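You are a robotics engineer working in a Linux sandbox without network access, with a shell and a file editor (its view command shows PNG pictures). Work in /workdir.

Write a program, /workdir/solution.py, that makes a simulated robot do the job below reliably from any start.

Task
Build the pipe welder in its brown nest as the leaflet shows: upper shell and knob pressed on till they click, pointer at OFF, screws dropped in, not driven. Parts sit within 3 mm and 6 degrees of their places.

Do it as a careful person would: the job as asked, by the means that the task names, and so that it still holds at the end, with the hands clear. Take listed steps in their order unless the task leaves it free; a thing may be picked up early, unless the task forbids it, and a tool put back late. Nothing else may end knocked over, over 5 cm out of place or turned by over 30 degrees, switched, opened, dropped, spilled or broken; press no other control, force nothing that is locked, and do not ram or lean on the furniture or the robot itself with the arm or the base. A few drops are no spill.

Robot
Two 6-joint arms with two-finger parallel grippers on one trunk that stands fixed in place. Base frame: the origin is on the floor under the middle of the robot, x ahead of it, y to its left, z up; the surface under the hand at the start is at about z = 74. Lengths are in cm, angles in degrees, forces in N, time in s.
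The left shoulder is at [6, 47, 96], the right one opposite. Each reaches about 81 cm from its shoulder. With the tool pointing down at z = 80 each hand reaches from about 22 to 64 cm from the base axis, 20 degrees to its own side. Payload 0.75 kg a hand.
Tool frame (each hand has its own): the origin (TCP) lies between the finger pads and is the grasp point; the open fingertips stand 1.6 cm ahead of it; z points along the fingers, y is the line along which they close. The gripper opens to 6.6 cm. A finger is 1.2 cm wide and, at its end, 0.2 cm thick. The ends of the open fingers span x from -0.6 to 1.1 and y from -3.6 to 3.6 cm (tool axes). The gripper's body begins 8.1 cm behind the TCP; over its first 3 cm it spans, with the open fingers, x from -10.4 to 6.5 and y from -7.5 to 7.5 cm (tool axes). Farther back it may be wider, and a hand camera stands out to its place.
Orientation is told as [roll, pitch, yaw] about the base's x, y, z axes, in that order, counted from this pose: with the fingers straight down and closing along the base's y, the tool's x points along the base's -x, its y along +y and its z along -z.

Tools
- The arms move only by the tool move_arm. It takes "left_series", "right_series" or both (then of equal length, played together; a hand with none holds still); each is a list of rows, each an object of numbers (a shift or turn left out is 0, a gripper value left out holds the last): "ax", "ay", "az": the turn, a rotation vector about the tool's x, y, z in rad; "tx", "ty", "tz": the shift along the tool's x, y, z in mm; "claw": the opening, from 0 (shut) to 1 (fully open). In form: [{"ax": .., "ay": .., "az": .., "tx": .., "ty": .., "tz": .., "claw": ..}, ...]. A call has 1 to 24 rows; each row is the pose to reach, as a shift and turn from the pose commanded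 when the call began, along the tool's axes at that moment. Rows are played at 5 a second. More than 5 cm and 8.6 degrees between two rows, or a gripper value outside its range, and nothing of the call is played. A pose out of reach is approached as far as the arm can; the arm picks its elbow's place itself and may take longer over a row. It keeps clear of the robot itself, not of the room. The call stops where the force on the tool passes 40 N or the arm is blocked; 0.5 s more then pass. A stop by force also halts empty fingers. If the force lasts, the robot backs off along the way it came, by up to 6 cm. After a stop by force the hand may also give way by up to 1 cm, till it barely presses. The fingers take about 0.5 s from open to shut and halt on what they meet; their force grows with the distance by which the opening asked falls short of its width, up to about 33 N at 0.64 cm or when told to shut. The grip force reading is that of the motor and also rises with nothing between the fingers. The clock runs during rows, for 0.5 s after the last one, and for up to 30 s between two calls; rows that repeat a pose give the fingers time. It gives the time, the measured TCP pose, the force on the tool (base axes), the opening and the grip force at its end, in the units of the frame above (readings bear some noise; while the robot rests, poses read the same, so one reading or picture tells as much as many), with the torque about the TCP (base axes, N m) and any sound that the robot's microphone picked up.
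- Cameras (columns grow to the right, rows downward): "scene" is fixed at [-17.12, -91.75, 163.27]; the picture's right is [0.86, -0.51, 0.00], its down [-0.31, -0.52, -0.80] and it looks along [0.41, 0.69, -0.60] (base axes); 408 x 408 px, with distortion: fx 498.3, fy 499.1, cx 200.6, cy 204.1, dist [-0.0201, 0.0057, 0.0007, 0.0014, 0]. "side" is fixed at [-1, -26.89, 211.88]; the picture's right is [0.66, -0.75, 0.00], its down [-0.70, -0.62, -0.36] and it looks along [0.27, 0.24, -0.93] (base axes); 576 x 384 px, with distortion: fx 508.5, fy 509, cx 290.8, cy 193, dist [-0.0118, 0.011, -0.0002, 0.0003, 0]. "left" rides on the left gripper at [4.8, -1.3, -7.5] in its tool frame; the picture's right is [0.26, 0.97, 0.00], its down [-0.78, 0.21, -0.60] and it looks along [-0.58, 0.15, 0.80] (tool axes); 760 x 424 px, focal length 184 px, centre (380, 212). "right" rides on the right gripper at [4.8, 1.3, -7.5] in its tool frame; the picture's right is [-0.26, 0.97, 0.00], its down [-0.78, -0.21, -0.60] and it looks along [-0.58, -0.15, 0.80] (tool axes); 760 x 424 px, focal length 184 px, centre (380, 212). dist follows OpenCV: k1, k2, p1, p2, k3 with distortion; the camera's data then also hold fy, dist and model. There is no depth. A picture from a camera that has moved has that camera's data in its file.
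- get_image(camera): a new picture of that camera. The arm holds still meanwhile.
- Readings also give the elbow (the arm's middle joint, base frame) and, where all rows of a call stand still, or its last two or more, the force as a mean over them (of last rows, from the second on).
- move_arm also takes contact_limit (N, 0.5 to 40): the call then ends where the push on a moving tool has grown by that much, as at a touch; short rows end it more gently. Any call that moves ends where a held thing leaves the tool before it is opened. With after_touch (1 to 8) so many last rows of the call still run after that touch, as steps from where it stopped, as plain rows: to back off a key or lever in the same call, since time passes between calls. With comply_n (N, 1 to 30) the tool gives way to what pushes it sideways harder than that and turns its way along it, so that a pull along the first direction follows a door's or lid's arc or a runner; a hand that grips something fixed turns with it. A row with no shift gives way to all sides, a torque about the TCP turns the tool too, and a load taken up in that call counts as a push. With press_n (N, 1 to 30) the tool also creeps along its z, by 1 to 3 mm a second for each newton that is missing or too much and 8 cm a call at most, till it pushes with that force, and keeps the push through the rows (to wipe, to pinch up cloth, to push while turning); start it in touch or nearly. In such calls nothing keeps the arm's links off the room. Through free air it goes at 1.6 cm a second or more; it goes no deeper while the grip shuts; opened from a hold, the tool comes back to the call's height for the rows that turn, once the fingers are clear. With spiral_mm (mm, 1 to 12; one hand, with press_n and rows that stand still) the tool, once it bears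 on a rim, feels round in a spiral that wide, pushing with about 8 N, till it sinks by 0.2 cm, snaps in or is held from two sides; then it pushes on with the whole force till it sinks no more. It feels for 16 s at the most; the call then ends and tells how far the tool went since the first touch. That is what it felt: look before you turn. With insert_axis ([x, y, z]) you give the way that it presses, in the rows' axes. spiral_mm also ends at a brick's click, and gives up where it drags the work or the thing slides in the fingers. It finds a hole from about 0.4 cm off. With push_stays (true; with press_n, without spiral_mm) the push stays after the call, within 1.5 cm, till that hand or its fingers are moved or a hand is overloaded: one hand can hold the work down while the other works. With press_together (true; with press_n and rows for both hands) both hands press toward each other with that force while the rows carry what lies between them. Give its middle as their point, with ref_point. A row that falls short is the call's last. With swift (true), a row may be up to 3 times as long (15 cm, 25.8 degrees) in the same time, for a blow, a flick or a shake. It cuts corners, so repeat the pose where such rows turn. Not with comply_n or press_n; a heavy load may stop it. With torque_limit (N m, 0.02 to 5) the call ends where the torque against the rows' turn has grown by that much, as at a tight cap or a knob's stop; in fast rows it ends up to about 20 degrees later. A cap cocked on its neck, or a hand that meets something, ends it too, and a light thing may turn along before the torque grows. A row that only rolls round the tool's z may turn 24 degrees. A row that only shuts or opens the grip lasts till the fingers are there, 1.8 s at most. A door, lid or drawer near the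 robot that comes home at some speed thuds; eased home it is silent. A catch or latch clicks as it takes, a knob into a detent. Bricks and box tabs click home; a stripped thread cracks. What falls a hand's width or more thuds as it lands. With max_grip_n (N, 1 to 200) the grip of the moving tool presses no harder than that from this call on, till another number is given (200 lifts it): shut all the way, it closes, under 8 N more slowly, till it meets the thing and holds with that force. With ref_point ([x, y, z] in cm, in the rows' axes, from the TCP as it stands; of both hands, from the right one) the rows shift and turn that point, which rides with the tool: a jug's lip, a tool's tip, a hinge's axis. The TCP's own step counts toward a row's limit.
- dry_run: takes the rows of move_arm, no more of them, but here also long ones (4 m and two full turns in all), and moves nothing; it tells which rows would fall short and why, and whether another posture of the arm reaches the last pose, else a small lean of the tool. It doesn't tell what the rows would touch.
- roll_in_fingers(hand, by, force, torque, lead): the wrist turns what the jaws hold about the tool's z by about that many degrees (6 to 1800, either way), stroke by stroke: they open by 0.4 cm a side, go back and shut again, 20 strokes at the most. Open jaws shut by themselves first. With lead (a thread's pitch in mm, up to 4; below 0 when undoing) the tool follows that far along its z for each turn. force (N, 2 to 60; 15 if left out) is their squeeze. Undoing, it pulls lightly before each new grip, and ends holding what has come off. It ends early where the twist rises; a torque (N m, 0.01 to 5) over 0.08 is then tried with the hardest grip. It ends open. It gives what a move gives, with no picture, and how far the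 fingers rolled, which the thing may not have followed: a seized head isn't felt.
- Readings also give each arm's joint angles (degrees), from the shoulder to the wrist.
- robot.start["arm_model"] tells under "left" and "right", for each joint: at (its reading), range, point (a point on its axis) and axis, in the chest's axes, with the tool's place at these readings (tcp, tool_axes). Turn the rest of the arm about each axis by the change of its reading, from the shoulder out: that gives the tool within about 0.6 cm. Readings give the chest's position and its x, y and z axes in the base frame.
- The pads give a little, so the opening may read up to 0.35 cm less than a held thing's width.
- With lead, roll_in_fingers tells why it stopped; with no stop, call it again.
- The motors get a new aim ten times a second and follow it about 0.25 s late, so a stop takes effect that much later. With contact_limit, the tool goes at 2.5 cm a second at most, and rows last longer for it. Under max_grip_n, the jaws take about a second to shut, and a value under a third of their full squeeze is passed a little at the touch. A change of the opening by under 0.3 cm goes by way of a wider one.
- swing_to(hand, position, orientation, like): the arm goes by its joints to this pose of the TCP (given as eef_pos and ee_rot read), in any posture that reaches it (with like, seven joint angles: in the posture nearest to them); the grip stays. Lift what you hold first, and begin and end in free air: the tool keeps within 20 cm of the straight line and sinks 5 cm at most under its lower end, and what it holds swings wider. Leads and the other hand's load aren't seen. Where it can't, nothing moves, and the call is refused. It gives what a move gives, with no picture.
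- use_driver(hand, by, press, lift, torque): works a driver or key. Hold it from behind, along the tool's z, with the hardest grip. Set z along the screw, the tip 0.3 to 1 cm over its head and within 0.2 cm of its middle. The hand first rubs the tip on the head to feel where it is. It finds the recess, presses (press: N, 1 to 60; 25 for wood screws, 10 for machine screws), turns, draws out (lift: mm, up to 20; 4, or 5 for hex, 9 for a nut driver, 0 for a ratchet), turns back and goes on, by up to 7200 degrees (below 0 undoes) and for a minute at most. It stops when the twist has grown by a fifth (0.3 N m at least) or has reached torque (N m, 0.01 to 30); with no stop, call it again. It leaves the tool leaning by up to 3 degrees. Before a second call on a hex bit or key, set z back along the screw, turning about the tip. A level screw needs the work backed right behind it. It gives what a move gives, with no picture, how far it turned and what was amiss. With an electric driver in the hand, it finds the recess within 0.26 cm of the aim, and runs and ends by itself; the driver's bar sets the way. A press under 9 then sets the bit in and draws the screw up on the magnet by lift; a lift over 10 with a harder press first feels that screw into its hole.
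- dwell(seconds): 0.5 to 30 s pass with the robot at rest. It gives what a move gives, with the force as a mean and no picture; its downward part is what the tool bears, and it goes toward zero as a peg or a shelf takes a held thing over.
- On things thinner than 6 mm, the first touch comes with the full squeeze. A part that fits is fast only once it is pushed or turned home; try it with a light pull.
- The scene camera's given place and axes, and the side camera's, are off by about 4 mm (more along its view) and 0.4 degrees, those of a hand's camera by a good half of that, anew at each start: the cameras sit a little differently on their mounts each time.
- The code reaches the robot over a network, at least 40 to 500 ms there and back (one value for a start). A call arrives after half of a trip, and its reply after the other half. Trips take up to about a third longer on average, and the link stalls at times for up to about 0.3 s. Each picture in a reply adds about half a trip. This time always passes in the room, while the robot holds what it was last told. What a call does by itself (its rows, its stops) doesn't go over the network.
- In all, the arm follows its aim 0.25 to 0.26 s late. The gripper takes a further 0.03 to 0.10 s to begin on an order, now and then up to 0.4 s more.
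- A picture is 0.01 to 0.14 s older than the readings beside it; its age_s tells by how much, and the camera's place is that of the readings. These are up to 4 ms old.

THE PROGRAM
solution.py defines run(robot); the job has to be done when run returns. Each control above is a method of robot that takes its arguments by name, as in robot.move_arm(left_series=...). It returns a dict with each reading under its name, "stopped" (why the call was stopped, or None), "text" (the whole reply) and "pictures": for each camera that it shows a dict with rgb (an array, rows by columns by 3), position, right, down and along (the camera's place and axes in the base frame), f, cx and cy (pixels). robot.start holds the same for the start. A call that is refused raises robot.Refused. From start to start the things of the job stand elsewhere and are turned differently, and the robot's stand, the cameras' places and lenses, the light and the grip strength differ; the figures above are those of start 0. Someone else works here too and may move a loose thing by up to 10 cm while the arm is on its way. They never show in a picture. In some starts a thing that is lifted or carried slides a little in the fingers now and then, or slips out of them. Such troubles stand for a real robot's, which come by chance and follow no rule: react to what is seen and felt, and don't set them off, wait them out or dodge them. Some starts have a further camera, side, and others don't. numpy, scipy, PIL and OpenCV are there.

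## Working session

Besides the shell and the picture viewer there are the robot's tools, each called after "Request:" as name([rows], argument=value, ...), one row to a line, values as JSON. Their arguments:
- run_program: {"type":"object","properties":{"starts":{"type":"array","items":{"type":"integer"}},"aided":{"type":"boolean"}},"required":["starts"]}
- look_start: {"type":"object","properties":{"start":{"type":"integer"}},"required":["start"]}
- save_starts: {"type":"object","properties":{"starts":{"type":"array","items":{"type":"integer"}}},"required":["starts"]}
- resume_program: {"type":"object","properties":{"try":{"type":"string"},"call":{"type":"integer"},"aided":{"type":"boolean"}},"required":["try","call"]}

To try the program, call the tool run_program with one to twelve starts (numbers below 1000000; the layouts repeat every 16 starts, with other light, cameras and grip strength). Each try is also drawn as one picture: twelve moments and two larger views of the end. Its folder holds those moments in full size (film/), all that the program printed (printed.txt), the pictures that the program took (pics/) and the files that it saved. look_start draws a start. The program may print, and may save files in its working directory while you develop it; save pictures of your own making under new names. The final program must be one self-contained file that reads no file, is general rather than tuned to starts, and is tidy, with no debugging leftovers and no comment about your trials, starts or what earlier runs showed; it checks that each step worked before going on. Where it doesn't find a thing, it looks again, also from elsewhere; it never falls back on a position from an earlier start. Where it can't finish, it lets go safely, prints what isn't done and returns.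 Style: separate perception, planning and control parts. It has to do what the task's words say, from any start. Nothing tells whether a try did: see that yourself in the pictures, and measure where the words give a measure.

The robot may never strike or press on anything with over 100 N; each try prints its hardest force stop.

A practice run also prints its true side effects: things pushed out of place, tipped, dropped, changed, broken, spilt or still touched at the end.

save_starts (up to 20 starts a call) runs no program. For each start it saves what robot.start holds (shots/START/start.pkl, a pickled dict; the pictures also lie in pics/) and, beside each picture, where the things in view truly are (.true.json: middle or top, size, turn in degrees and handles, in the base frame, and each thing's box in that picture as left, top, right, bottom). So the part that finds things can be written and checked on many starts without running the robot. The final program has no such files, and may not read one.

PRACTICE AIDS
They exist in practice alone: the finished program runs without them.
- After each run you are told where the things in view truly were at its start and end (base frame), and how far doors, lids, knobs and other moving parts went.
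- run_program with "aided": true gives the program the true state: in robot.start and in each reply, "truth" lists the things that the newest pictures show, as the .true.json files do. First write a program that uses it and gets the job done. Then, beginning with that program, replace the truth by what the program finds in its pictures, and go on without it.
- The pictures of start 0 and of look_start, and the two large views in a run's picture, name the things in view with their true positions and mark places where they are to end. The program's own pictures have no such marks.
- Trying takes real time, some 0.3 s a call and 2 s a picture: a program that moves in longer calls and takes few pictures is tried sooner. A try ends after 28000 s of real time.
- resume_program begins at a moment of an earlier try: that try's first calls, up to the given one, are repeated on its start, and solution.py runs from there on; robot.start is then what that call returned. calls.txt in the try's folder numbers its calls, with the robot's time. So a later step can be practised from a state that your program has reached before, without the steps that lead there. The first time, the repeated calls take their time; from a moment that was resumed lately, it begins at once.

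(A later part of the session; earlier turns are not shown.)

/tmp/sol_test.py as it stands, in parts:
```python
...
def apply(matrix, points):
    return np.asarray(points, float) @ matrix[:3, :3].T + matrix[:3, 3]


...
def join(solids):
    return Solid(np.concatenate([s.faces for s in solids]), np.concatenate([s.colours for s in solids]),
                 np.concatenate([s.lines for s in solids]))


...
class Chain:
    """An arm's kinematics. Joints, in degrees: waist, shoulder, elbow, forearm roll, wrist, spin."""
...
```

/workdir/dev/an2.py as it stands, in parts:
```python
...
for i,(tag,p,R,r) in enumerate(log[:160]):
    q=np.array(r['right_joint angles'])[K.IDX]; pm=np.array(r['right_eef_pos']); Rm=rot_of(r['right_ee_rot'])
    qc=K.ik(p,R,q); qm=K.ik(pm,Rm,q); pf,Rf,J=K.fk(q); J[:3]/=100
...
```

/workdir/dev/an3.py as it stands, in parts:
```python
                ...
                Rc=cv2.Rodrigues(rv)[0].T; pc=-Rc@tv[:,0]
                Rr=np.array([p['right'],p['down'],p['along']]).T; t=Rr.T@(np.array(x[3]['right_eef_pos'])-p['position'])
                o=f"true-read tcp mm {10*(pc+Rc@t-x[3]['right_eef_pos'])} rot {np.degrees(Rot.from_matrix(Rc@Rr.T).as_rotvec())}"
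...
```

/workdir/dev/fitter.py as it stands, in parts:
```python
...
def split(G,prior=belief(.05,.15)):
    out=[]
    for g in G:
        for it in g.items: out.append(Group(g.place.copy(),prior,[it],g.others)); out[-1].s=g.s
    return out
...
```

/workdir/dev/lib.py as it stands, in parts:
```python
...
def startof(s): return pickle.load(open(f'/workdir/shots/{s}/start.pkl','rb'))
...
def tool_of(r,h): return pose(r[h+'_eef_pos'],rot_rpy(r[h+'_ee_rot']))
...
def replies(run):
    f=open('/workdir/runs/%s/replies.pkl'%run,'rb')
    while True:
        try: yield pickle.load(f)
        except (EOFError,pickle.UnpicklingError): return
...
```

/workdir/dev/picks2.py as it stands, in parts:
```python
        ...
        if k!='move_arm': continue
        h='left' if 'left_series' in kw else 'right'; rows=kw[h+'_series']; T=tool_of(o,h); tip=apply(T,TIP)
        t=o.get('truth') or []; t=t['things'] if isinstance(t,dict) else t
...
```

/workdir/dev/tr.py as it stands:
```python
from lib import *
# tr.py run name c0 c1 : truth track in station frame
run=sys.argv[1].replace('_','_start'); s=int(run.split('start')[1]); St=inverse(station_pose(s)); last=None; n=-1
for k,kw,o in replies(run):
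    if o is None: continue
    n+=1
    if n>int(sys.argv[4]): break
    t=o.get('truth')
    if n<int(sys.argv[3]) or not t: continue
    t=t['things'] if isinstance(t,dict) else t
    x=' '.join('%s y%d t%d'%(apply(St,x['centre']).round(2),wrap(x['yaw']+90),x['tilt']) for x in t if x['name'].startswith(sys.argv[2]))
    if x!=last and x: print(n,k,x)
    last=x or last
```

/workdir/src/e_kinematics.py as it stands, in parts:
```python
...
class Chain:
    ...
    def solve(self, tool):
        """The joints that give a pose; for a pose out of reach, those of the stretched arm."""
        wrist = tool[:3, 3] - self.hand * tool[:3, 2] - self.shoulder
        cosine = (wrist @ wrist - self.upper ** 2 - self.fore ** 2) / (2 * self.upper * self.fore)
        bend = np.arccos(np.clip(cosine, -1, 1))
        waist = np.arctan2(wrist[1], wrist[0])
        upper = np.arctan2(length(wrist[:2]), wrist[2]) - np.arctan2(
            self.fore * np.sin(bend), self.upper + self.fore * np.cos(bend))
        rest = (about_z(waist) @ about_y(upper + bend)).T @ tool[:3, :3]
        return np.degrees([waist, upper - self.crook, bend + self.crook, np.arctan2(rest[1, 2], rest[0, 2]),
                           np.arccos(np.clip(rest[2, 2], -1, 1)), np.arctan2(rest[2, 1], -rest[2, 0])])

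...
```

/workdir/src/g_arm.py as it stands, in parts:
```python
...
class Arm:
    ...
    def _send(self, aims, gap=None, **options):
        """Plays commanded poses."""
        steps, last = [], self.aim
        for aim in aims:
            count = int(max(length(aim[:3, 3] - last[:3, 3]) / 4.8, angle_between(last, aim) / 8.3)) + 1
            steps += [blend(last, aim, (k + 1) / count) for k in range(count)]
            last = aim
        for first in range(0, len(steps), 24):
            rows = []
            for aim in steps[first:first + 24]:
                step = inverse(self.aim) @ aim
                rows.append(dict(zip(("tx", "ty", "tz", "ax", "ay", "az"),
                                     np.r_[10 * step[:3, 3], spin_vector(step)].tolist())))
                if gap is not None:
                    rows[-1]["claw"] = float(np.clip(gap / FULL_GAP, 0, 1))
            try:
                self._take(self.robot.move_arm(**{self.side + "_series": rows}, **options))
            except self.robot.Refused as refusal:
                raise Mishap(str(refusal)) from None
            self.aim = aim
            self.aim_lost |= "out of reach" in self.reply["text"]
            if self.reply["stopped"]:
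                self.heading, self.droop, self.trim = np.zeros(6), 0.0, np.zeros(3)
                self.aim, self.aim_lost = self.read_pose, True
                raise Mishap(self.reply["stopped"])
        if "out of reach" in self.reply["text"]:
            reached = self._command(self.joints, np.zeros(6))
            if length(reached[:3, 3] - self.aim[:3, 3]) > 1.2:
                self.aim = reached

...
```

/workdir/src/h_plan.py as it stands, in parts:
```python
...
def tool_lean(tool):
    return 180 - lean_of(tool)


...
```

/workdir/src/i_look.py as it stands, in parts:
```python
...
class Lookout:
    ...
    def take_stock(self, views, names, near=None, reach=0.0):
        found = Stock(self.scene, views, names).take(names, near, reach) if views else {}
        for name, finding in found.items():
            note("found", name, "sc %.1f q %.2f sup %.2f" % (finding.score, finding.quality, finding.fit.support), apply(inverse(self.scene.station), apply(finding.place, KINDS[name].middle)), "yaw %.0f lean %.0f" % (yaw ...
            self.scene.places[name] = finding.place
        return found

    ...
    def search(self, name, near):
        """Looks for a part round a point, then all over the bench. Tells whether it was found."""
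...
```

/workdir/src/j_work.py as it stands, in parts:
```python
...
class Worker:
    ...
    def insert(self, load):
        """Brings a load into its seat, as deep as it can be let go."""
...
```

```bash
cd /workdir; cat /tmp/tr.py | head -40; cat /tmp/sh.py; sed -n 1,200p dev/lib.py
```

```text
import sys; sys.path.insert(0,'/workdir/dev')
from lib import *
run,a,b=sys.argv[1].replace('_','_start'),int(sys.argv[2]),int(sys.argv[3]); n=-1
for k,kw,o in replies(run):
    if o is None: continue
    n+=1
    if a<=n<=b:
        h=[x[:-7] for x in kw if x.endswith('_series')]; h=h[0] if h else kw.get('camera') or kw.get('hand')
        t=o.get('truth'); t=t['things'] if isinstance(t,dict) else t or []
        if h+'_eef_pos' not in o: print(n,k); continue
        T=tool_of(o,h); tip=apply(T,TIP); S=sorted([x for x in t if x['name']=='shell screw'],key=lambda x:length(x['centre']-tip))[:1]
        print(n,k[:4],'%.1f'%o['clock'],tip.round(2),'gap',o[h+'_finger_gap'],'grip',o[h+'_grip_force'],'F',o[h+'_contact_force'],[(x['centre'],x['tilt']) for x in S],(o.get('stopped') or '')[:30])
    if n>b: break
import sys,cv2,numpy as np
r,s=sys.argv[1].split('_'); w=int(sys.argv[2])
ims=[cv2.resize(cv2.imread(f'/workdir/runs/{r}_start{s}/fits/{int(n):03d}.jpg'),(360,360)) for n in sys.argv[3:]]
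while len(ims)%w: ims.append(ims[0]*0)
cv2.imwrite('/workdir/v/a.png',np.vstack([np.hstack(ims[i:i+w]) for i in range(0,len(ims),w)]))
"""exec all src modules into one namespace"""
import os
os.environ.setdefault('OPENBLAS_NUM_THREADS','1')
import re,glob,pickle,sys,time,json
for _f in sorted(glob.glob(os.environ.get('SRC','/workdir/src')+'/*.py')): exec(compile(open(_f).read(),_f,'exec'),globals())
np.set_printoptions(precision=3,suppress=True,linewidth=200)
def tile(ims,w):
    ims=list(ims)
    while len(ims)%w: ims.append(ims[0]*0)
    return np.vstack([np.hstack(ims[i:i+w]) for i in range(0,len(ims),w)])
def label(im,t,y=16): return cv2.putText(np.ascontiguousarray(im),str(t),(4,y),0,.5,(255,0,255),1,cv2.LINE_AA)
def save(im,f='a'): cv2.imwrite(f'/workdir/v/{f}.png',np.ascontiguousarray(im[...,::-1]))
def Kmat(v): return np.array([[v.focal[0],0,v.centre[0]],[0,v.focal[1],v.centre[1]],[0,0,1]])
def ortho(v,frame,x0,x1,y0,y1,z,S,grid=True):
    """plane z of frame; image right = +x, up = +y"""
    o=apply(frame,[x0,y1,z]); H=Kmat(v)@v.camera[:3,:3].T@np.c_[frame[:3,0]/S,-frame[:3,1]/S,o-v.eye]
    im=cv2.warpPerspective(v.rgb,H,(int((x1-x0)*S),int((y1-y0)*S)),flags=cv2.INTER_CUBIC|cv2.WARP_INVERSE_MAP)
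    return gridded(im,x0,x1,y0,y1,S) if grid else im
def gridded(im,x0,x1,y0,y1,S):
    im=np.ascontiguousarray(im)
    for x in range(int(np.ceil(x0)),int(x1)+1):
        cv2.putText(im,str(x),(int((x-x0)*S)-5,12),0,.4,(255,0,255),1)
        for y in range(int(np.ceil(y0)),int(y1)+1): cv2.drawMarker(im,(int(round((x-x0)*S)),int(round((y1-y)*S))),(0,0,255),0,5)
    for y in range(int(np.ceil(y0)),int(y1)+1): cv2.putText(im,str(y),(0,int((y1-y)*S)+4),0,.4,(255,0,255),1)
    return im
def crop(v,c,half,n,pts=(),gamma=1.0):
    """virtual camera aimed at c; pts = list of (world points, colour)"""
    a=np.asarray(c)-v.eye; D=length(a); a=a/D; r=unit(-v.camera[:3,0]+a*(a@v.camera[:3,0])); d=np.cross(a,r); f=n/2*D/half
    K=np.array([[f,0,n/2],[0,f,n/2],[0,0,1]]); B=np.c_[r,d,a]
    im=cv2.warpPerspective(v.rgb,Kmat(v)@v.camera[:3,:3].T@B@np.linalg.inv(K),(n,n),flags=cv2.INTER_CUBIC|cv2.WARP_INVERSE_MAP)
    if gamma!=1: im=(255*(im/255.)**gamma).astype(np.uint8)
    for P,col in pts:
        if not len(P): continue
        u=(np.asarray(P)-v.eye)@B@K.T; u=u[:,:2]/u[:,2:]
        for x,y in u:
            if 0<=x<n and 0<=y<n: cv2.circle(im,(int(x*16),int(y*16)),12,col,-1,cv2.LINE_AA,4)
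    return im
def edgepts(v,solid,place,others=None,spacing=1.5): return apply(place,Outline(v,solid,place,others,spacing).points)
def overlay(v,items,s=2):
    im=cv2.resize(v.rgb,None,fx=s,fy=s,interpolation=cv2.INTER_CUBIC)
    for P,col in items:
        if len(P):
            for x,y in (v.project(P)+.5)*s-.5:
                if abs(x)<5000 and abs(y)<5000: cv2.circle(im,(int(x*16),int(y*16)),10,col,-1,cv2.LINE_AA,4)
    return im[::-1,::-1].copy()
def truth(s):
    T={}
    for f in glob.glob(f'/workdir/shots/{s%16}/pics/*.true.json'):
        for t in json.load(open(f))['things']: T[t['name']]=t
    return T
def goff(s): return np.array(truth(s)['mica shield']['centre'])-[58.4,-33,76]
def startof(s): return pickle.load(open(f'/workdir/shots/{s}/start.pkl','rb'))
def rot_rpy(rpy): return Rotation.from_euler('xyz',rpy,degrees=True).as_matrix()@np.diag([-1.,1,-1])
def tool_of(r,h): return pose(r[h+'_eef_pos'],rot_rpy(r[h+'_ee_rot']))
def data012(s): return pickle.load(open(f'/workdir/runs/012_start{s}/data.pkl','rb'))
def zoom(im,x0,x1,y0,y1,S,gamma=1.,step=10):
    """raw pixel crop with tick labels"""
    c=cv2.resize(im[y0:y1,x0:x1],None,fx=S,fy=S,interpolation=cv2.INTER_CUBIC)
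    c=np.ascontiguousarray((255*(c/255.)**gamma).astype(np.uint8))
    for x in range(-(-x0//step)*step,x1,step):
        cv2.putText(c,str(x),(int((x-x0+.5)*S)-10,10),0,.35,(255,0,255),1)
        for y in range(-(-y0//step)*step,y1,step): cv2.circle(c,(int((x-x0+.5)*S),int((y-y0+.5)*S)),1,(255,0,255),-1)
    for y in range(-(-y0//step)*step,y1,step): cv2.putText(c,str(y),(0,int((y-y0+.5)*S)+4),0,.35,(255,0,255),1)
    return c
def mask_fingers(v,cam,gap,grow=3):
    t=View({'rgb':v.rgb,'f':v.focal[0],'cx':380,'cy':212,'right':[1,0,0],'down':[0,1,0],'along':[0,0,1],'position':[0,0,0]},cam)
    m=np.zeros(v.rgb.shape[:2],np.uint8)
    for q in t.project(fingers(gap).faces): cv2.fillConvexPoly(m,np.rint(q*8).astype(np.int32),1,8,3)
    m[362:]=1; v.hidden=cv2.dilate(m,np.ones((2*grow+1,2*grow+1),np.uint8))
def handeye(shots,h):
    """shots = [(pic,reading)] -> nominal, corrected camera-in-tool"""
    from fitter import Group,bundle
    cam=[inverse(tool_of(r,h))@View(p).camera for p,r in shots]
    c=pose(np.median([k[:3,3] for k in cam],0),nearest_rotation(sum(k[:3,:3] for k in cam))); items=[]
    for p,r in shots:
        gap=round(r[h+'_finger_gap'],2)
        if gap<.5: continue
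        v=View(p,shifted(c,-c[:3,3])); v.hidden[335:]=1; items.append((v,gap))
    g=Group(pose(),belief([.2,.2,.45],.15,c),items)
    bundle(lambda P,a:fingers(a).at(*-c[:3,3]),{},[],[g],(25,18,12,8,4,2),6.,rim=True,verbose=False)
    return c,inverse(g.place@pose(-c[:3,3]))@shifted(c,-c[:3,3])
def station_pose(s): return flat_pose(*(goff(s)+[44.2,2,74]),-90)
def views(s,name=None):
    T,res=pickle.load(open(f'/tmp/views{s}.pkl','rb')); return [v for n,h,v in res if name is None or n.startswith(name)]
def showfit(v,fit,s=1):
    p=apply(fit.place,fit.outline.points); return label(overlay(v,[(p[fit.weights<.4],(255,0,0)),(p[fit.weights>=.4],(0,0,255))],s),'%.2f %d'%(fit.support,fit.count))
def best_views(V,c,n,maxd=30,elev=(0,90)):
    L=[]
    for v in V:
        d=np.asarray(c)-v.eye; e=np.degrees(np.arcsin(-unit(d)[2]))
        if v.local(c)[2]>2 and v.usable(v.project(c)+np.array([[0,0],[12,0],[-12,0],[0,12],[0,-12]])).all() and length(d)<maxd and elev[0]<=e<=elev[1]: L.append((length(d)*unit(v.local(c))[2],v))
    L.sort(key=lambda x:x[0]); return [v for _,v in L[:n]]
def scan_truth(s):
    T=pickle.load(open(f'/tmp/views{s}.pkl','rb'))[0]; return T if isinstance(T,dict) else {t['name']:t for t in T}
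def part_pose(s,name):
    t=truth(s)[name]; return flat_pose(t['centre'][0],t['centre'][1],t['foot_top_z'][0],t['yaw'])
def median_ortho(V,F,x0,x1,y0,y1,z,S,minel=40):
    acc=0;W=0
    xs,ys=np.meshgrid(x0+np.arange(int((x1-x0)*S))/S,y1-np.arange(int((y1-y0)*S))/S); P=apply(F,np.stack([xs,ys,0*xs+z],-1))
    for v in V:
        px=v.project(P); d=P-v.eye; D=np.linalg.norm(d,axis=-1); el=-d[...,2]/D
        w=(v.usable(px)&(v.local(P)[...,2]>1))*(el**2/D*10)**8
        im=cv2.remap(v.rgb,px.astype(np.float32),None,cv2.INTER_CUBIC).astype(float); acc=acc+im*w[...,None]; W=W+w
    return gridded((acc/np.maximum(W,1e-30)[...,None]).clip(0,255).astype(np.uint8),x0,x1,y0,y1,S)
def true_place(t,name):
    """pose from a truth entry (tilt direction unknown -> flat)"""
    k=KINDS[name]; p=flat_pose(*t['centre'],t['yaw'])
    return p@pose([0,0,-t['size'][2]/2])
def true_scene(s):
    sc=Scene(station_pose(s)); T=truth(s)
    for n in KINDS:
        if n in T and KINDS[n].home is None: sc.places[n]=true_place(T[n],n)
    if 'leaflet' in T: t=T['leaflet']; sc.leaflet=flat_pose(*t['centre'][:2],74,t['yaw'])@pose([0,-9.65,0])
    return sc
class FakeRobot:
    def __init__(s,k): s.start=startof(k)
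LOG={'f':None,'n':0,'robot':None,'pics':True}
def _fmt(a):
    if isinstance(a,np.ndarray):
        if a.shape==(6,): return '[%s|%s]'%(' '.join('%.1f'%(10*x) for x in a[:3]),' '.join('%.1f'%np.degrees(x) for x in a[3:]))
        return '['+' '.join('%.2f'%x for x in a.ravel())+']'
    return '%.2f'%a if isinstance(a,float) else str(a)
def state(L): return "(%.1f %.1f %.1f F%.0f)" % (*(10 * about_z(np.pi / 2) @ (-L.miss() - L.kind.entry * UP)), L.arm.force[2])
class _P(pickle.Pickler):
    def persistent_id(s,o): return 'robot' if isinstance(o,(Spy,Replay)) else None
class _U(pickle.Unpickler):
    def persistent_load(s,p): return s.robot
def load_snapshot(f,robot):
    Arm.droop=0.0; Grasp.opening=0.9
    u=_U(open(f,'rb')); u.robot=robot; return u.load()
def note(*a,view=None,fit=None,screw=None,snapshot=None,found=None):
    LOG["found"]=found or LOG.get("found")
    if LOG['f'] is None: LOG['f']=open('log.txt','w')
    tag=''; im=None
    if snapshot is not None and LOG.get('record'):
        os.makedirs('snaps',exist_ok=True); _P(open('snaps/%04d.pkl'%LOG.get('calls',0),'wb')).dump(snapshot)
    if fit is not None and fit.count and LOG['pics']: im=fitpics(fit)[-1]
    if screw is not None and LOG['pics']:
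        S=screw; im=crop(S.views[-1],apply(S.place,[0,0,1.1]),2.0,360,[([apply(S.place,S.HEAD)+S.head@S.axes,S.place[:3,3]+S.end@S.axes],(255,0,0))],.8)
    if im is not None:
        LOG['n']+=1; tag='#%d'%LOG['n']; os.makedirs('fits',exist_ok=True); cv2.imwrite('fits/%03d.jpg'%LOG['n'],label(im,tag+' '+' '.join(map(_fmt,a[:3])))[...,::-1])
    print('%d c%d'%(LOG.get('clock',0),LOG.get('calls',0)),*map(_fmt,a),tag,file=LOG['f'],flush=True)
class Spy:
    """robot wrapper that keeps the clock and the truth, and records the replies"""
    def __init__(s,r): s.r=r; s.start=r.start; s.Refused=r.Refused; s.truth={}; s.all=[]; s.rec=open('replies.pkl','wb'); pickle.dump(('start',{},dict(r.start)),s.rec); LOG['record']=True
    def __getattr__(s,k):
        f=getattr(s.r,k)
        def g(*a,**kw):
            try: o=f(*a,**kw)
            except s.Refused as e:
                note('REFUSED',k,str(e)[:200]); pickle.dump((k,kw,None),s.rec); raise
            pickle.dump((k,kw,dict(o)),s.rec); s.rec.flush(); digest(s,o)
            return o
        return g
def digest(s,o):
    LOG['calls']=LOG.get('calls',0)+1; LOG['clock']=o.get('clock',LOG.get('clock',0))
    if o.get('truth'):
        t=o['truth']; s.all=t['things'] if isinstance(t,dict) else t; s.truth={x['name']:x for x in s.all}
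    if o.get('stopped'): note('STOPPED',o['stopped'][:110])
    if o.get('heard'): note('SOUND',o['heard'])
def replies(run):
    f=open('/workdir/runs/%s/replies.pkl'%run,'rb')
    while True:
        try: yield pickle.load(f)
        except (EOFError,pickle.UnpicklingError): return
class Replay:
    """plays a run's recorded replies from a call on"""
    class Refused(Exception): pass
    def __init__(s,run,call=0):
        s.it=replies(run); s.start=next(s.it)[2]; s.truth={}; s.all=[]; n=0
        while n<call: n+=next(s.it)[2] is not None
        LOG['calls']=call
    def __getattr__(s,k):
        if k.startswith('_'): raise AttributeError(k)
        def g(*a,**kw):
            kk,_,o=next(s.it)
            if kk!=k: raise SystemExit('replay diverged at %d: %s for %s'%(LOG['calls'],k,kk))
            if o is None: raise s.Refused()
            digest(s,o); return o
        return g
def restore(run,call):
    R=Replay(run,call); w,name=load_snapshot('/workdir/runs/%s/snaps/%04d.pkl'%(run,call),R); return R,w,name
def said(arm): return ' / '.join(l for l in arm.reply['text'].split('\n') if not l.startswith(('left_','right_','clock','chest','left joints','right joints')))
def dev_robot(robot):
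    s=int(re.findall(r'start(\d+)',os.getcwd())[-1]); R=LOG['robot']=Spy(robot); dev_fill(R,s); return s,R
def dev_truth(R,sc,n,s):
    M=sc.station@inverse(station_pose(s)); seat=inverse(M)@sc.seat(n)
    t=R.truth.get(n) or (min((x for x in R.all if x['name']=='shell screw'),key=lambda x:length(x['centre']-apply(seat,KINDS[n].middle)),default=None) if n[:5]=='screw' else None)
    if t: note('TRUTH',n,apply(inverse(seat),t['centre'])-KINDS[n].middle,'yaw',round(wrap(t['yaw']-yaw_of(seat),360/KINDS[n].turns)),'tilt',t['tilt'])
def dev_fill(R,s):
    """a resumed run's start lacks pictures and arm model"""
    R.start=st=dict(R.start); st['pictures']=dict(st.get('pictures') or {})
    for h in ('left','right'):
        if h not in st['pictures']: st['pictures'][h]=R.get_image(camera=h)['pictures'][h]
    for k in ('arm_model','chest position'):
        if k not in st: st[k]=startof(s%16)[k]

def fitpics(fit,n=360,dots=True):
    o=[];k=0
    for v,ol in fit.outlines:
```

```bash
cd /workdir; python /tmp/tr.py 033_73 245 316 | cut -c1-170; python /tmp/sh.py 033_73 4 28 30 32 42; grep -n "SCREW_HOLES" src/b_shapes.py | head -2
```

```text
245 get_image
246 move 367.4 [28.53 -8.29 82.31] gap 0.49 grip 12.1 F [-0.9, -4.2, 2.7] [([29.1, -9.7, 81.2], 1)] 
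247 move 369.0 [28.64 -8.57 82.17] gap 0.49 grip 12.2 F [-1.2, -4.3, 1.7] [([29.2, -10.0, 81.1], 1)] 
248 move 369.8 [28.64 -8.54 82.17] gap 0.49 grip 11.6 F [-1.0, -5.5, 1.8] [([29.2, -10.0, 81.1], 1)] 
249 move 370.6 [28.64 -8.53 82.18] gap 0.49 grip 12.5 F [-1.3, -4.7, 1.9] [([29.2, -9.9, 81.1], 1)] 
250 move 371.4 [28.63 -8.51 82.19] gap 0.49 grip 12.2 F [-0.5, -4.8, 1.8] [([29.2, -9.9, 81.1], 1)] 
251 move 372.3 [28.63 -8.5  82.19] gap 0.49 grip 12.1 F [-0.4, -3.8, 1.0] [([29.2, -9.9, 81.1], 1)] 
252 move 373.1 [28.63 -8.49 82.2 ] gap 0.49 grip 11.7 F [-0.7, -3.8, 1.4] [([29.2, -9.9, 81.1], 1)] 
253 move 373.9 [28.63 -8.48 82.2 ] gap 0.49 grip 12.5 F [-1.0, -4.0, 1.6] [([29.2, -9.9, 81.1], 1)] 
254 move 374.7 [28.63 -8.46 82.2 ] gap 0.49 grip 12.2 F [-0.4, -3.6, 1.6] [([29.2, -9.9, 81.1], 1)] 
255 move 375.5 [28.62 -8.45 82.22] gap 0.49 grip 12.2 F [-0.4, -3.0, 1.0] [([29.2, -9.9, 81.1], 1)] 
256 move 376.3 [28.62 -8.45 82.22] gap 0.49 grip 12.1 F [0.9, -3.5, 1.9] [([29.2, -9.9, 81.1], 1)] 
257 move 377.1 [28.63 -8.44 82.23] gap 0.49 grip 12.1 F [0.4, -3.6, -0.1] [([29.2, -9.9, 81.1], 1)] 
258 move 377.9 [28.63 -8.43 82.23] gap 0.49 grip 12.8 F [0.0, -2.9, 1.5] [([29.2, -9.9, 81.1], 1)] 
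259 move 378.8 [28.63 -8.42 82.23] gap 0.49 grip 12.3 F [0.2, -2.6, 0.8] [([29.2, -9.8, 81.1], 1)] 
260 move 379.6 [28.63 -8.42 82.23] gap 0.49 grip 12.2 F [-0.7, -3.3, 1.5] [([29.2, -9.8, 81.1], 1)] 
261 move 380.4 [28.63 -8.41 82.23] gap 0.49 grip 11.8 F [-1.3, -1.9, 1.9] [([29.2, -9.8, 81.1], 1)] 
262 move 381.2 [28.63 -8.4  82.23] gap 0.49 grip 12.2 F [-1.7, -1.6, 0.7] [([29.2, -9.8, 81.1], 1)] 
263 move 382.0 [28.62 -8.4  82.22] gap 0.49 grip 12.0 F [1.0, -1.8, 1.6] [([29.2, -9.8, 81.1], 1)] 
264 move 382.8 [28.63 -8.36 82.19] gap 0.49 grip 12.4 F [-0.5, -2.3, 1.1] [([29.2, -9.8, 81.1], 1)] 
265 move 384.1 [28.84 -8.4  82.5 ] gap 0.49 grip 12.0 F [0.4, -0.5, 1.2] [([29.4, -9.8, 81.4], 2)] 
266 move 385.1 [28.86 -8.39 82.48] gap 0.49 grip 12.1 F [0.1, -1.7, 1.9] [([29.5, -9.8, 81.4], 2)] 
267 move 386.1 [28.87 -8.38 82.46] gap 0.49 grip 12.5 F [0.2, -1.9, 2.2] [([29.5, -9.8, 81.4], 2)] 
268 move 387.1 [28.9  -8.39 82.44] gap 0.49 grip 12.1 F [0.0, -1.3, 2.0] [([29.5, -9.8, 81.4], 2)] 
269 move 388.1 [28.9  -8.4  82.43] gap 0.49 grip 12.3 F [-0.7, -1.9, 2.0] [([29.5, -9.8, 81.4], 2)] 
270 move 389.1 [28.89 -8.4  82.43] gap 0.49 grip 12.0 F [1.2, -0.2, 2.5] [([29.5, -9.8, 81.3], 2)] 
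271 move 390.1 [28.89 -8.4  82.42] gap 0.49 grip 12.2 F [0.6, -1.1, 1.7] [([29.5, -9.8, 81.3], 2)] 
272 move 391.1 [28.89 -8.4  82.41] gap 0.49 grip 12.3 F [-0.2, -2.1, 1.8] [([29.5, -9.8, 81.3], 2)] 
273 move 392.2 [28.89 -8.4  82.4 ] gap 0.49 grip 12.1 F [0.7, -1.1, 1.3] [([29.5, -9.8, 81.3], 2)] 
274 move 393.2 [28.89 -8.41 82.39] gap 0.49 grip 12.4 F [-0.6, -1.3, 1.2] [([29.5, -9.8, 81.3], 2)] 
275 move 394.2 [28.89 -8.41 82.39] gap 0.49 grip 12.2 F [0.7, -0.5, 1.1] [([29.5, -9.8, 81.3], 2)] 
276 move 395.2 [28.89 -8.41 82.37] gap 0.49 grip 11.8 F [0.7, -1.2, 2.5] [([29.5, -9.8, 81.3], 2)] 
277 move 396.2 [28.89 -8.41 82.36] gap 0.49 grip 11.5 F [-0.7, -2.1, 1.5] [([29.5, -9.8, 81.3], 2)] 
278 move 397.4 [28.46 -8.32 86.59] gap 0.49 grip 12.3 F [-0.8, -0.4, -2.6] [([28.9, -9.7, 85.4], 2)] 
279 swin 398.3 [28.45 -8.31 86.61] gap 0.49 grip 11.9 F [-0.8, 0.4, -1.9] [([28.9, -9.7, 85.4], 2)] 
280 move 399.7 [29.79 -8.21 84.41] gap 0.49 grip 12.0 F [0.4, 1.0, 1.4] [([30.3, -9.6, 83.3], 1)] 
281 get_image
282 move 401.7 [28.48 -8.36 82.48] gap 0.49 grip 11.9 F [-0.6, 1.0, 1.4] [([29.0, -9.8, 81.4], 1)] 
283 get_image
284 move 403.8 [28.66 -8.27 82.26] gap 0.49 grip 11.8 F [-1.3, -3.2, 2.0] [([29.2, -9.7, 81.2], 1)] 
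285 move 405.4 [28.79 -8.63 82.19] gap 0.49 grip 11.6 F [-1.5, -5.2, 1.8] [([29.3, -10.1, 81.1], 1)] 
286 move 406.2 [28.79 -8.61 82.19] gap 0.49 grip 12.0 F [-1.2, -5.2, 1.1] [([29.3, -10.1, 81.1], 1)] 
287 move 407.0 [28.79 -8.59 82.19] gap 0.49 grip 12.3 F [-0.3, -4.8, 1.7] [([29.3, -10.0, 81.1], 1)] 
288 move 407.8 [28.79 -8.58 82.2 ] gap 0.49 grip 11.9 F [0.5, -5.3, 2.6] [([29.3, -10.0, 81.1], 1)] 
289 move 408.6 [28.78 -8.56 82.19] gap 0.49 grip 11.9 F [0.0, -4.5, 0.5] [([29.3, -10.0, 81.1], 1)] 
290 move 409.5 [28.78 -8.54 82.19] gap 0.49 grip 12.3 F [-0.5, -3.5, 1.7] [([29.3, -10.0, 81.1], 1)] 
291 move 410.3 [28.78 -8.53 82.19] gap 0.49 grip 12.0 F [-0.8, -3.6, 1.0] [([29.3, -10.0, 81.1], 1)] 
292 move 411.1 [28.78 -8.52 82.2 ] gap 0.49 grip 12.5 F [0.4, -3.4, 1.7] [([29.3, -10.0, 81.1], 1)] 
293 move 411.9 [28.78 -8.51 82.2 ] gap 0.49 grip 12.6 F [-0.4, -3.8, 0.6] [([29.3, -10.0, 81.1], 1)] 
294 move 412.7 [28.79 -8.53 82.2 ] gap 0.49 grip 12.2 F [0.3, -4.0, 1.1] [([29.3, -10.0, 81.1], 1)] 
295 move 413.5 [28.79 -8.53 82.2 ] gap 0.49 grip 11.4 F [-0.5, -3.9, 0.6] [([29.3, -9.9, 81.1], 1)] 
296 move 414.3 [28.79 -8.52 82.2 ] gap 0.49 grip 11.9 F [-1.0, -3.2, 1.1] [([29.3, -9.9, 81.1], 1)] 
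297 move 415.1 [28.79 -8.51 82.2 ] gap 0.49 grip 12.0 F [0.4, -2.8, 1.5] [([29.3, -9.9, 81.1], 1)] 
298 move 416.0 [28.79 -8.5  82.2 ] gap 0.49 grip 11.8 F [0.3, -3.1, 0.3] [([29.3, -9.9, 81.1], 1)] 
299 move 416.8 [28.79 -8.5  82.19] gap 0.49 grip 12.1 F [0.6, -3.2, 1.6] [([29.3, -9.9, 81.1], 1)] 
300 move 417.6 [28.79 -8.49 82.19] gap 0.49 grip 11.5 F [-1.2, -2.7, 1.5] [([29.3, -9.9, 81.1], 1)] 
301 move 418.4 [28.79 -8.49 82.19] gap 0.49 grip 11.7 F [-1.3, -2.2, 1.7] [([29.3, -9.9, 81.1], 1)] 
302 move 419.2 [28.79 -8.48 82.19] gap 0.49 grip 12.1 F [-1.2, -2.5, 1.3] [([29.3, -9.9, 81.1], 1)] 
303 move 420.4 [29.   -8.54 82.53] gap 0.49 grip 12.2 F [-0.2, -1.5, 1.6] [([29.6, -10.0, 81.4], 2)] 
304 move 421.4 [29.03 -8.52 82.54] gap 0.49 grip 11.7 F [0.6, -2.0, 1.8] [([29.6, -10.0, 81.4], 2)] 
305 move 422.4 [29.06 -8.51 82.42] gap 0.49 grip 11.7 F [-0.8, 0.8, 1.1] [([29.6, -10.0, 81.3], 3)] 
306 move 423.5 [29.07 -8.52 82.25] gap 0.49 grip 11.9 F [1.0, 0.1, 1.8] [([29.6, -10.0, 81.2], 3)] 
307 move 424.5 [29.07 -8.48 82.05] gap 0.49 grip 11.7 F [-0.6, 0.5, 2.0] [([29.6, -9.9, 81.0], 3)] 
308 move 425.5 [29.05 -8.52 81.84] gap 0.49 grip 12.1 F [-1.4, -0.4, 2.5] [([29.6, -10.0, 80.8], 3)] 
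309 move 426.5 [29.05 -8.53 81.62] gap 0.49 grip 12.4 F [-0.1, 1.1, 2.4] [([29.6, -10.0, 80.6], 3)] 
310 move 427.5 [29.05 -8.48 81.4 ] gap 0.49 grip 12.0 F [-0.3, 1.2, 1.9] [([29.6, -10.0, 80.3], 3)] 
311 move 428.5 [29.04 -8.49 81.31] gap 0.49 grip 12.6 F [0.3, 2.1, 2.3] [([29.6, -10.0, 80.2], 3)] 
312 move 429.6 [29.04 -8.51 81.28] gap 0.49 grip 11.8 F [-0.3, 0.2, 2.1] [([29.6, -10.0, 80.2], 3)] 
313 move 430.6 [29.04 -8.53 81.26] gap 0.49 grip 11.5 F [0.2, 0.4, 1.5] [([29.6, -10.0, 80.2], 3)] 
314 move 431.6 [29.04 -8.57 81.23] gap 0.49 grip 11.8 F [0.1, 0.9, 1.8] [([29.6, -10.0, 80.2], 3)] 
315 move 432.6 [29.06 -8.58 81.19] gap 0.49 grip 11.6 F [-0.6, -0.6, 3.2] [([29.7, -10.0, 80.1], 2)] 
316 move 434.2 [29.49 -9.58 86.5 ] gap 0.49 grip 11.5 F [1.1, -0.7, -4.3] [([30.0, -11.1, 85.3], 9)] 
72:SCREW_HOLES = [(-4.735, 4.935), (-5.17, 0.16), (-6.26, -4.875), (-3.362, -4.995), (5.24, 3.445)]
108:                + [boss.at(x, y) for x, y in SCREW_HOLES])
```

View /workdir/v/a.png

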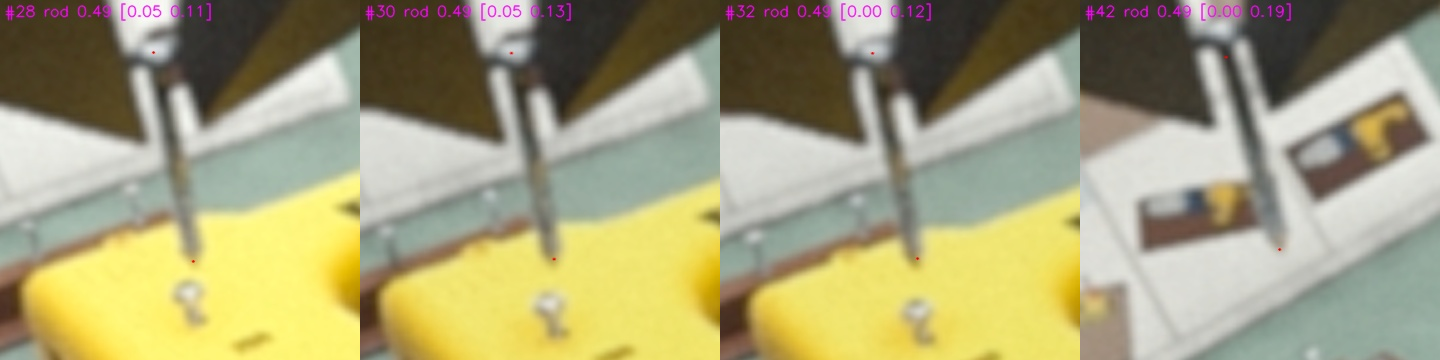

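```bash
cd /workdir; cat > /tmp/tx.py <<'E'
import sys; sys.path.insert(0,'/workdir/dev')
from lib import *
import collections
n=-1
for k,kw,o in replies('033_start73'):
    if o is None: continue
    n+=1
    if n in (246,247,250,264,270,306,310):
        print(n,' / '.join(l for l in o['text'].split('\n') if not l.startswith(('left_','right_','clock','chest')))[:420], o['right_joint angles'], o['right_eef_pos'],o['right_ee_rot'],o['right_elbow'])
    if n>311: break
C=collections.Counter()
for run in sorted(glob.glob('/workdir/runs/03[123]_start*')):
    run=run.split('/')[-1]; n=-1; L=[]
    for k,kw,o in replies(run):
        if o is None: continue
        n+=1
        if 'out of reach' in o.get('text',''): L.append(n)
    if L: print(run,len(L),L[:14])
E
python /tmp/tx.py; cat src/e_kinematics.py | sed -n 1,80p
```

```text
246 right joints allow a turn about the tool's z of: [40.0, 0.0] [82.1, 34.8, 0.0, 101.6, -60.3, 66.7, 127.6] [27.49, -8.04, 83.55] [-5.2, -53.0, -5.5] [9.0, -25.21, 117.2]
247 right hand out of reach, approached as far as the arm can: row 5 (row 5: the arm would meet the robot's body; short by 0.5 cm and 0.0 degrees) / right joints allow a turn about the tool's z of: [40.0, 0.0] [81.9, 34.6, 0.0, 102.2, -60.4, 66.5, 127.6] [27.6, -8.32, 83.41] [-5.7, -52.9, -5.1] [9.1, -25.31, 117.29]
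250 right joints allow a turn about the tool's z of: [40.0, 0.0] [81.9, 34.7, 0.0, 102.1, -60.4, 66.5, 127.6] [27.59, -8.26, 83.43] [-5.6, -52.9, -5.1] [9.09, -25.21, 117.31]
264 right joints allow a turn about the tool's z of: [40.0, 0.0] [82.0, 34.8, 0.0, 101.8, -60.4, 66.5, 127.6] [27.59, -8.11, 83.43] [-5.4, -53.0, -5.3] [9.09, -25.18, 117.21]
270 right joints allow a turn about the tool's z of: [40.0, 0.0] [82.0, 35.0, 0.0, 101.8, -61.5, 67.1, 128.6] [27.82, -8.15, 83.65] [-4.9, -54.1, -5.9] [9.1, -25.09, 117.2]
306 right joints allow a turn about the tool's z of: [30.0, 0.0] [81.8, 35.2, 0.0, 102.0, -61.7, 67.0, 129.0] [28.0, -8.27, 83.47] [-4.8, -54.2, -6.1] [9.19, -25.09, 117.1]
310 right joints allow a turn about the tool's z of: [30.0, 0.0] [81.7, 36.2, 0.0, 102.0, -62.3, 66.3, 130.1] [27.98, -8.24, 82.62] [-4.7, -54.2, -6.0] [9.19, -24.7, 116.69]
031_start46 4 [61, 62, 63, 64]
032_start56 1 [155]
032_start62 4 [60, 61, 62, 63]
033_start73 15 [247, 248, 284, 285, 286, 287, 288, 322, 323, 324, 360, 361, 362, 399]
# ======================================================================================
# Control: the arms
# ======================================================================================

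DOWN = np.diag([-1.0, 1.0, -1.0, 1.0])


def about_y(angle):
    c, s = np.cos(angle), np.sin(angle)
    return np.array([[c, 0, s], [0, 1, 0], [-s, 0, c]])


def about_z(angle):
    c, s = np.cos(angle), np.sin(angle)
    return np.array([[c, -s, 0], [s, c, 0], [0, 0, 1]])


class Chain:
    """An arm's kinematics. Joints, in degrees: waist, shoulder, elbow, forearm roll, wrist, spin."""

    MARGINS = np.array([5, 1.5, 5, 10, 4, 8])

    def __init__(self, model, chest):
        points = np.array(model["point"]) + np.round(chest)
        self.shoulder = points[1]
        upper = points[3] - points[1]
        self.upper, self.fore = length(upper), length(points[5] - points[3])
        self.hand = length(np.array(model["tcp"]) + np.round(chest) - points[5])
        self.crook = np.arctan2(length(upper[:2]), upper[2]) - np.radians(model["at"][1])
        self.limits = np.array(model["range"])[[0, 1, 3, 4, 5, 6]]

    def frames(self, joints):
        """The tool's pose, and a point on and the direction of each joint's axis."""
        q = np.radians(joints)
        waist = about_z(q[0])
        elbow = self.shoulder + self.upper * (waist @ about_y(q[1] + self.crook))[:, 2]
        fore = waist @ about_y(q[1] + q[2])
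        wrist = elbow + self.fore * fore[:, 2]
        rolled = fore @ about_z(q[3])
        tool = rolled @ about_y(q[4]) @ about_z(q[5])
        points = np.array([self.shoulder, self.shoulder, elbow, wrist, wrist, wrist])
        axes = np.array([UP, waist[:, 1], waist[:, 1], fore[:, 2], rolled[:, 1], tool[:, 2]])
        return pose(wrist + self.hand * tool[:, 2], tool), points, axes

    def forward(self, joints):
        return self.frames(joints)[0]

    def jacobian(self, joints):
        """The tool's shift (cm) and turn (rad) for one degree of each joint."""
        tool, points, axes = self.frames(joints)
        return np.radians(np.vstack([np.cross(axes, tool[:3, 3] - points).T, axes.T]))

    def stretch(self, tool):
        """How much nearer than its full reach the wrist stays to the shoulder."""
        return self.upper + self.fore - length(tool[:3, 3] - self.hand * tool[:3, 2] - self.shoulder)

    def solve(self, tool):
        """The joints that give a pose; for a pose out of reach, those of the stretched arm."""
        wrist = tool[:3, 3] - self.hand * tool[:3, 2] - self.shoulder
        cosine = (wrist @ wrist - self.upper ** 2 - self.fore ** 2) / (2 * self.upper * self.fore)
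        bend = np.arccos(np.clip(cosine, -1, 1))
        waist = np.arctan2(wrist[1], wrist[0])
        upper = np.arctan2(length(wrist[:2]), wrist[2]) - np.arctan2(
            self.fore * np.sin(bend), self.upper + self.fore * np.cos(bend))
        rest = (about_z(waist) @ about_y(upper + bend)).T @ tool[:3, :3]
        return np.degrees([waist, upper - self.crook, bend + self.crook, np.arctan2(rest[1, 2], rest[0, 2]),
                           np.arccos(np.clip(rest[2, 2], -1, 1)), np.arctan2(rest[2, 1], -rest[2, 0])])

    def reaches(self, tool, spare=0.8):
        """Whether a pose lies well inside the arm's range."""
        joints = self.solve(tool)
        inside = (joints > self.limits[:, 0] + self.MARGINS).all() and (joints < self.limits[:, 1] - self.MARGINS).all()
        return bool(inside and self.stretch(tool) > spare and joints[4] > 15 and abs(joints[3]) < 100)

    def bearing(self, point):
        return float(np.degrees(np.arctan2(point[1] - self.shoulder[1], point[0] - self.shoulder[0])))


class Calibration:
    """Where a hand truly is for a reading of its motors, as learned from its pictures.
```

```bash
cd /workdir; cat > /tmp/tx2.py <<'E'
import sys; sys.path.insert(0,'/workdir/dev')
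from lib import *
ch=Chain(startof(0)['arm_model']['right'],startof(0)['chest position']); print('hand',ch.hand)
OK=[];BAD=[]
for run in sorted(glob.glob('/workdir/runs/0[23]*_start*')):
    run=run.split('/')[-1]; n=-1; seen=0
    if not os.path.exists('/workdir/runs/%s/replies.pkl'%run): continue
    for k,kw,o in replies(run):
        if o is None: continue
        n+=1
        if k!='move_arm': continue
        h='left' if 'left_series' in kw else 'right'; T=tool_of(o,h); w=apply(T,[0,0,-ch.hand])*[1,1 if h=='left' else -1,1]
        if 'out of reach' in o['text']:
            m=re.search(r'\((row.*?)\)',o['text']).group(1)
            if 'body' in m: BAD.append(w)
            if seen<2: print(run,n,h,m[:90],'wrist',w.round(1),'tcp',T[:3,3].round(1),'lean %.0f'%tool_lean(T))
            seen+=1
        elif w[0]<19 and w[1]<22: OK.append(np.r_[w,tool_lean(T),T[0,3],int(run[:3]),int(run.split('start')[1])])
OK=np.array(OK); _,i=np.unique(np.round(OK[:,:3]/2),axis=0,return_index=True); OK=OK[i]
print(OK[np.argsort(np.hypot(OK[:,0],OK[:,1]))][:25].round(1)); print(OK[np.argsort(OK[:,0])][:10].round(1))
E
python /tmp/tx2.py 2>&1 | cut -c1-200 | tail -70
```

```text
hand 19.972388440043932
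024_start19 147 left row 3: the arm would meet the robot's body; short by 0.8 cm and 0.0 degrees wrist [19.6 -4.8 97.5] tcp [32.7 -4.4 82.4] lean 41
024_start19 149 left row 1: the arm would meet the robot's body; short by 1.4 cm and 1.0 degrees wrist [19.6 -4.8 97.2] tcp [32.7 -4.4 82.1] lean 41
024_start24 221 right row 6: the arm would meet the robot's body; short by 0.5 cm and 0.0 degrees wrist [21.3 25.6 97.5] tcp [ 33.1 -25.4  81.4] lean 36
024_start24 223 right row 1: the arm would meet the robot's body; short by 1.9 cm and 1.0 degrees wrist [21.2 25.6 97.4] tcp [ 33.  -25.4  81.2] lean 36
024_start29 135 left row 5: the arm would meet the robot's body; short by 1.8 cm and 0.0 degrees wrist [20.5 -3.9 97.3] tcp [33.2 -3.3 81.9] lean 40
024_start29 137 left row 1: the arm would meet the robot's body; short by 2.2 cm and 2.0 degrees wrist [20.5 -3.9 97.2] tcp [33.2 -3.3 81.8] lean 40
025_start30 60 left row 3: the arm would meet the robot's body; short by 0.4 cm and 0.0 degrees wrist [22.2 31.6 96.4] tcp [27.3 33.4 77.2] lean 15
025_start30 61 left row 4: the arm would meet the robot's body; short by 0.5 cm and 0.0 degrees wrist [22.2 31.6 96.4] tcp [27.2 33.4 77.2] lean 16
029_start47 533 left row 1: joint 2 at its end (1 is at the shoulder wrist [ 47.8   3.7 102.6] tcp [47.6  5.8 82.7] lean 6
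029_start47 952 right row 2: joint 2 at its end (1 is at the shoulder wrist [39.7 -2.3 95.1] tcp [39.3 -7.7 77.8] lean 30
029_start48 688 left row 22: joint 2 at its end (1 is at the shoulder wrist [ 48.6   4.5 100.9] tcp [41.8  4.  82.1] lean 20
029_start48 690 left row 6: joint 2 at its end (1 is at the shoulder wrist [48.7  4.6 98.8] tcp [41.8  4.1 80.1] lean 20
031_start46 61 left row 5: the arm would meet the robot's body; short by 0.6 cm and 0.0 degrees wrist [22.3 31.4 96.5] tcp [27.3 33.  77.2] lean 15
031_start46 62 left row 5: the arm would meet the robot's body; short by 0.7 cm and 0.0 degrees wrist [22.4 31.6 96.4] tcp [27.5 33.2 77.2] lean 16
032_start56 155 right row 6: the arm would meet the robot's body; short by 0.4 cm and 0.0 degrees wrist [24.4 29.3 96.5] tcp [ 25.  -28.5  76.6] lean 3
032_start62 60 left row 5: the arm would meet the robot's body; short by 0.6 cm and 0.0 degrees wrist [22.3 31.4 96.4] tcp [27.3 32.9 77.2] lean 15
032_start62 61 left row 5: the arm would meet the robot's body; short by 0.7 cm and 0.0 degrees wrist [22.2 31.5 96.4] tcp [27.2 33.2 77.1] lean 15
033_start73 247 right row 5: the arm would meet the robot's body; short by 0.5 cm and 0.0 degrees wrist [12.   4.9 95.4] tcp [27.6 -8.3 83.4] lean 53
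033_start73 248 right row 1: the arm would meet the robot's body; short by 1.3 cm and 1.0 degrees wrist [12.   4.9 95.4] tcp [27.6 -8.3 83.4] lean 53
[[ 11.7   4.7  95.8  53.3  27.3  33.   73. ]
 [ 11.    6.2  98.9  53.9  27.   33.   73. ]
 [ 11.    6.3 100.   53.8  27.   33.   73. ]
 [ 10.9   6.5 102.3  57.6  27.8  33.   73. ]
 [ 12.    4.1  99.9  52.7  27.4  33.   73. ]
 [ 11.3   6.2 100.6  53.9  27.3  33.   73. ]
 [ 11.9   5.2  98.6  54.2  28.   33.   73. ]
 [ 12.    5.   95.5  53.2  27.7  33.   73. ]
 [ 12.1   4.9  94.9  54.3  28.   33.   73. ]
 [ 12.1   5.   94.1  54.3  28.   33.   73. ]
 [ 11.4   6.6 102.4  55.2  27.8  33.   73. ]
 [ 12.8   4.5  97.5  53.2  28.4  33.   73. ]
 [ 13.1   4.6  97.6  53.3  28.8  33.   73. ]
 [ 12.8   5.6 104.5  54.3  28.9  33.   73. ]
 [ 13.1   5.6 101.   54.4  29.3  33.   73. ]
 [ 13.1   5.8 104.5  54.3  29.2  33.   73. ]
 [ 15.1  -1.1  97.9  53.6  29.4  32.   57. ]
 [ 16.1  -4.6  97.2  56.   32.7  33.   77. ]]
[[ 10.9   6.5 102.3  57.6  27.8  33.   73. ]
 [ 11.    6.3 100.   53.8  27.   33.   73. ]
 [ 11.    6.2  98.9  53.9  27.   33.   73. ]
 [ 11.3   6.2 100.6  53.9  27.3  33.   73. ]
 [ 11.4   6.6 102.4  55.2  27.8  33.   73. ]
 [ 11.7   4.7  95.8  53.3  27.3  33.   73. ]
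 [ 11.9   5.2  98.6  54.2  28.   33.   73. ]
 [ 12.    5.   95.5  53.2  27.7  33.   73. ]
 [ 12.    4.1  99.9  52.7  27.4  33.   73. ]
 [ 12.1   5.   94.1  54.3  28.   33.   73. ]]
```

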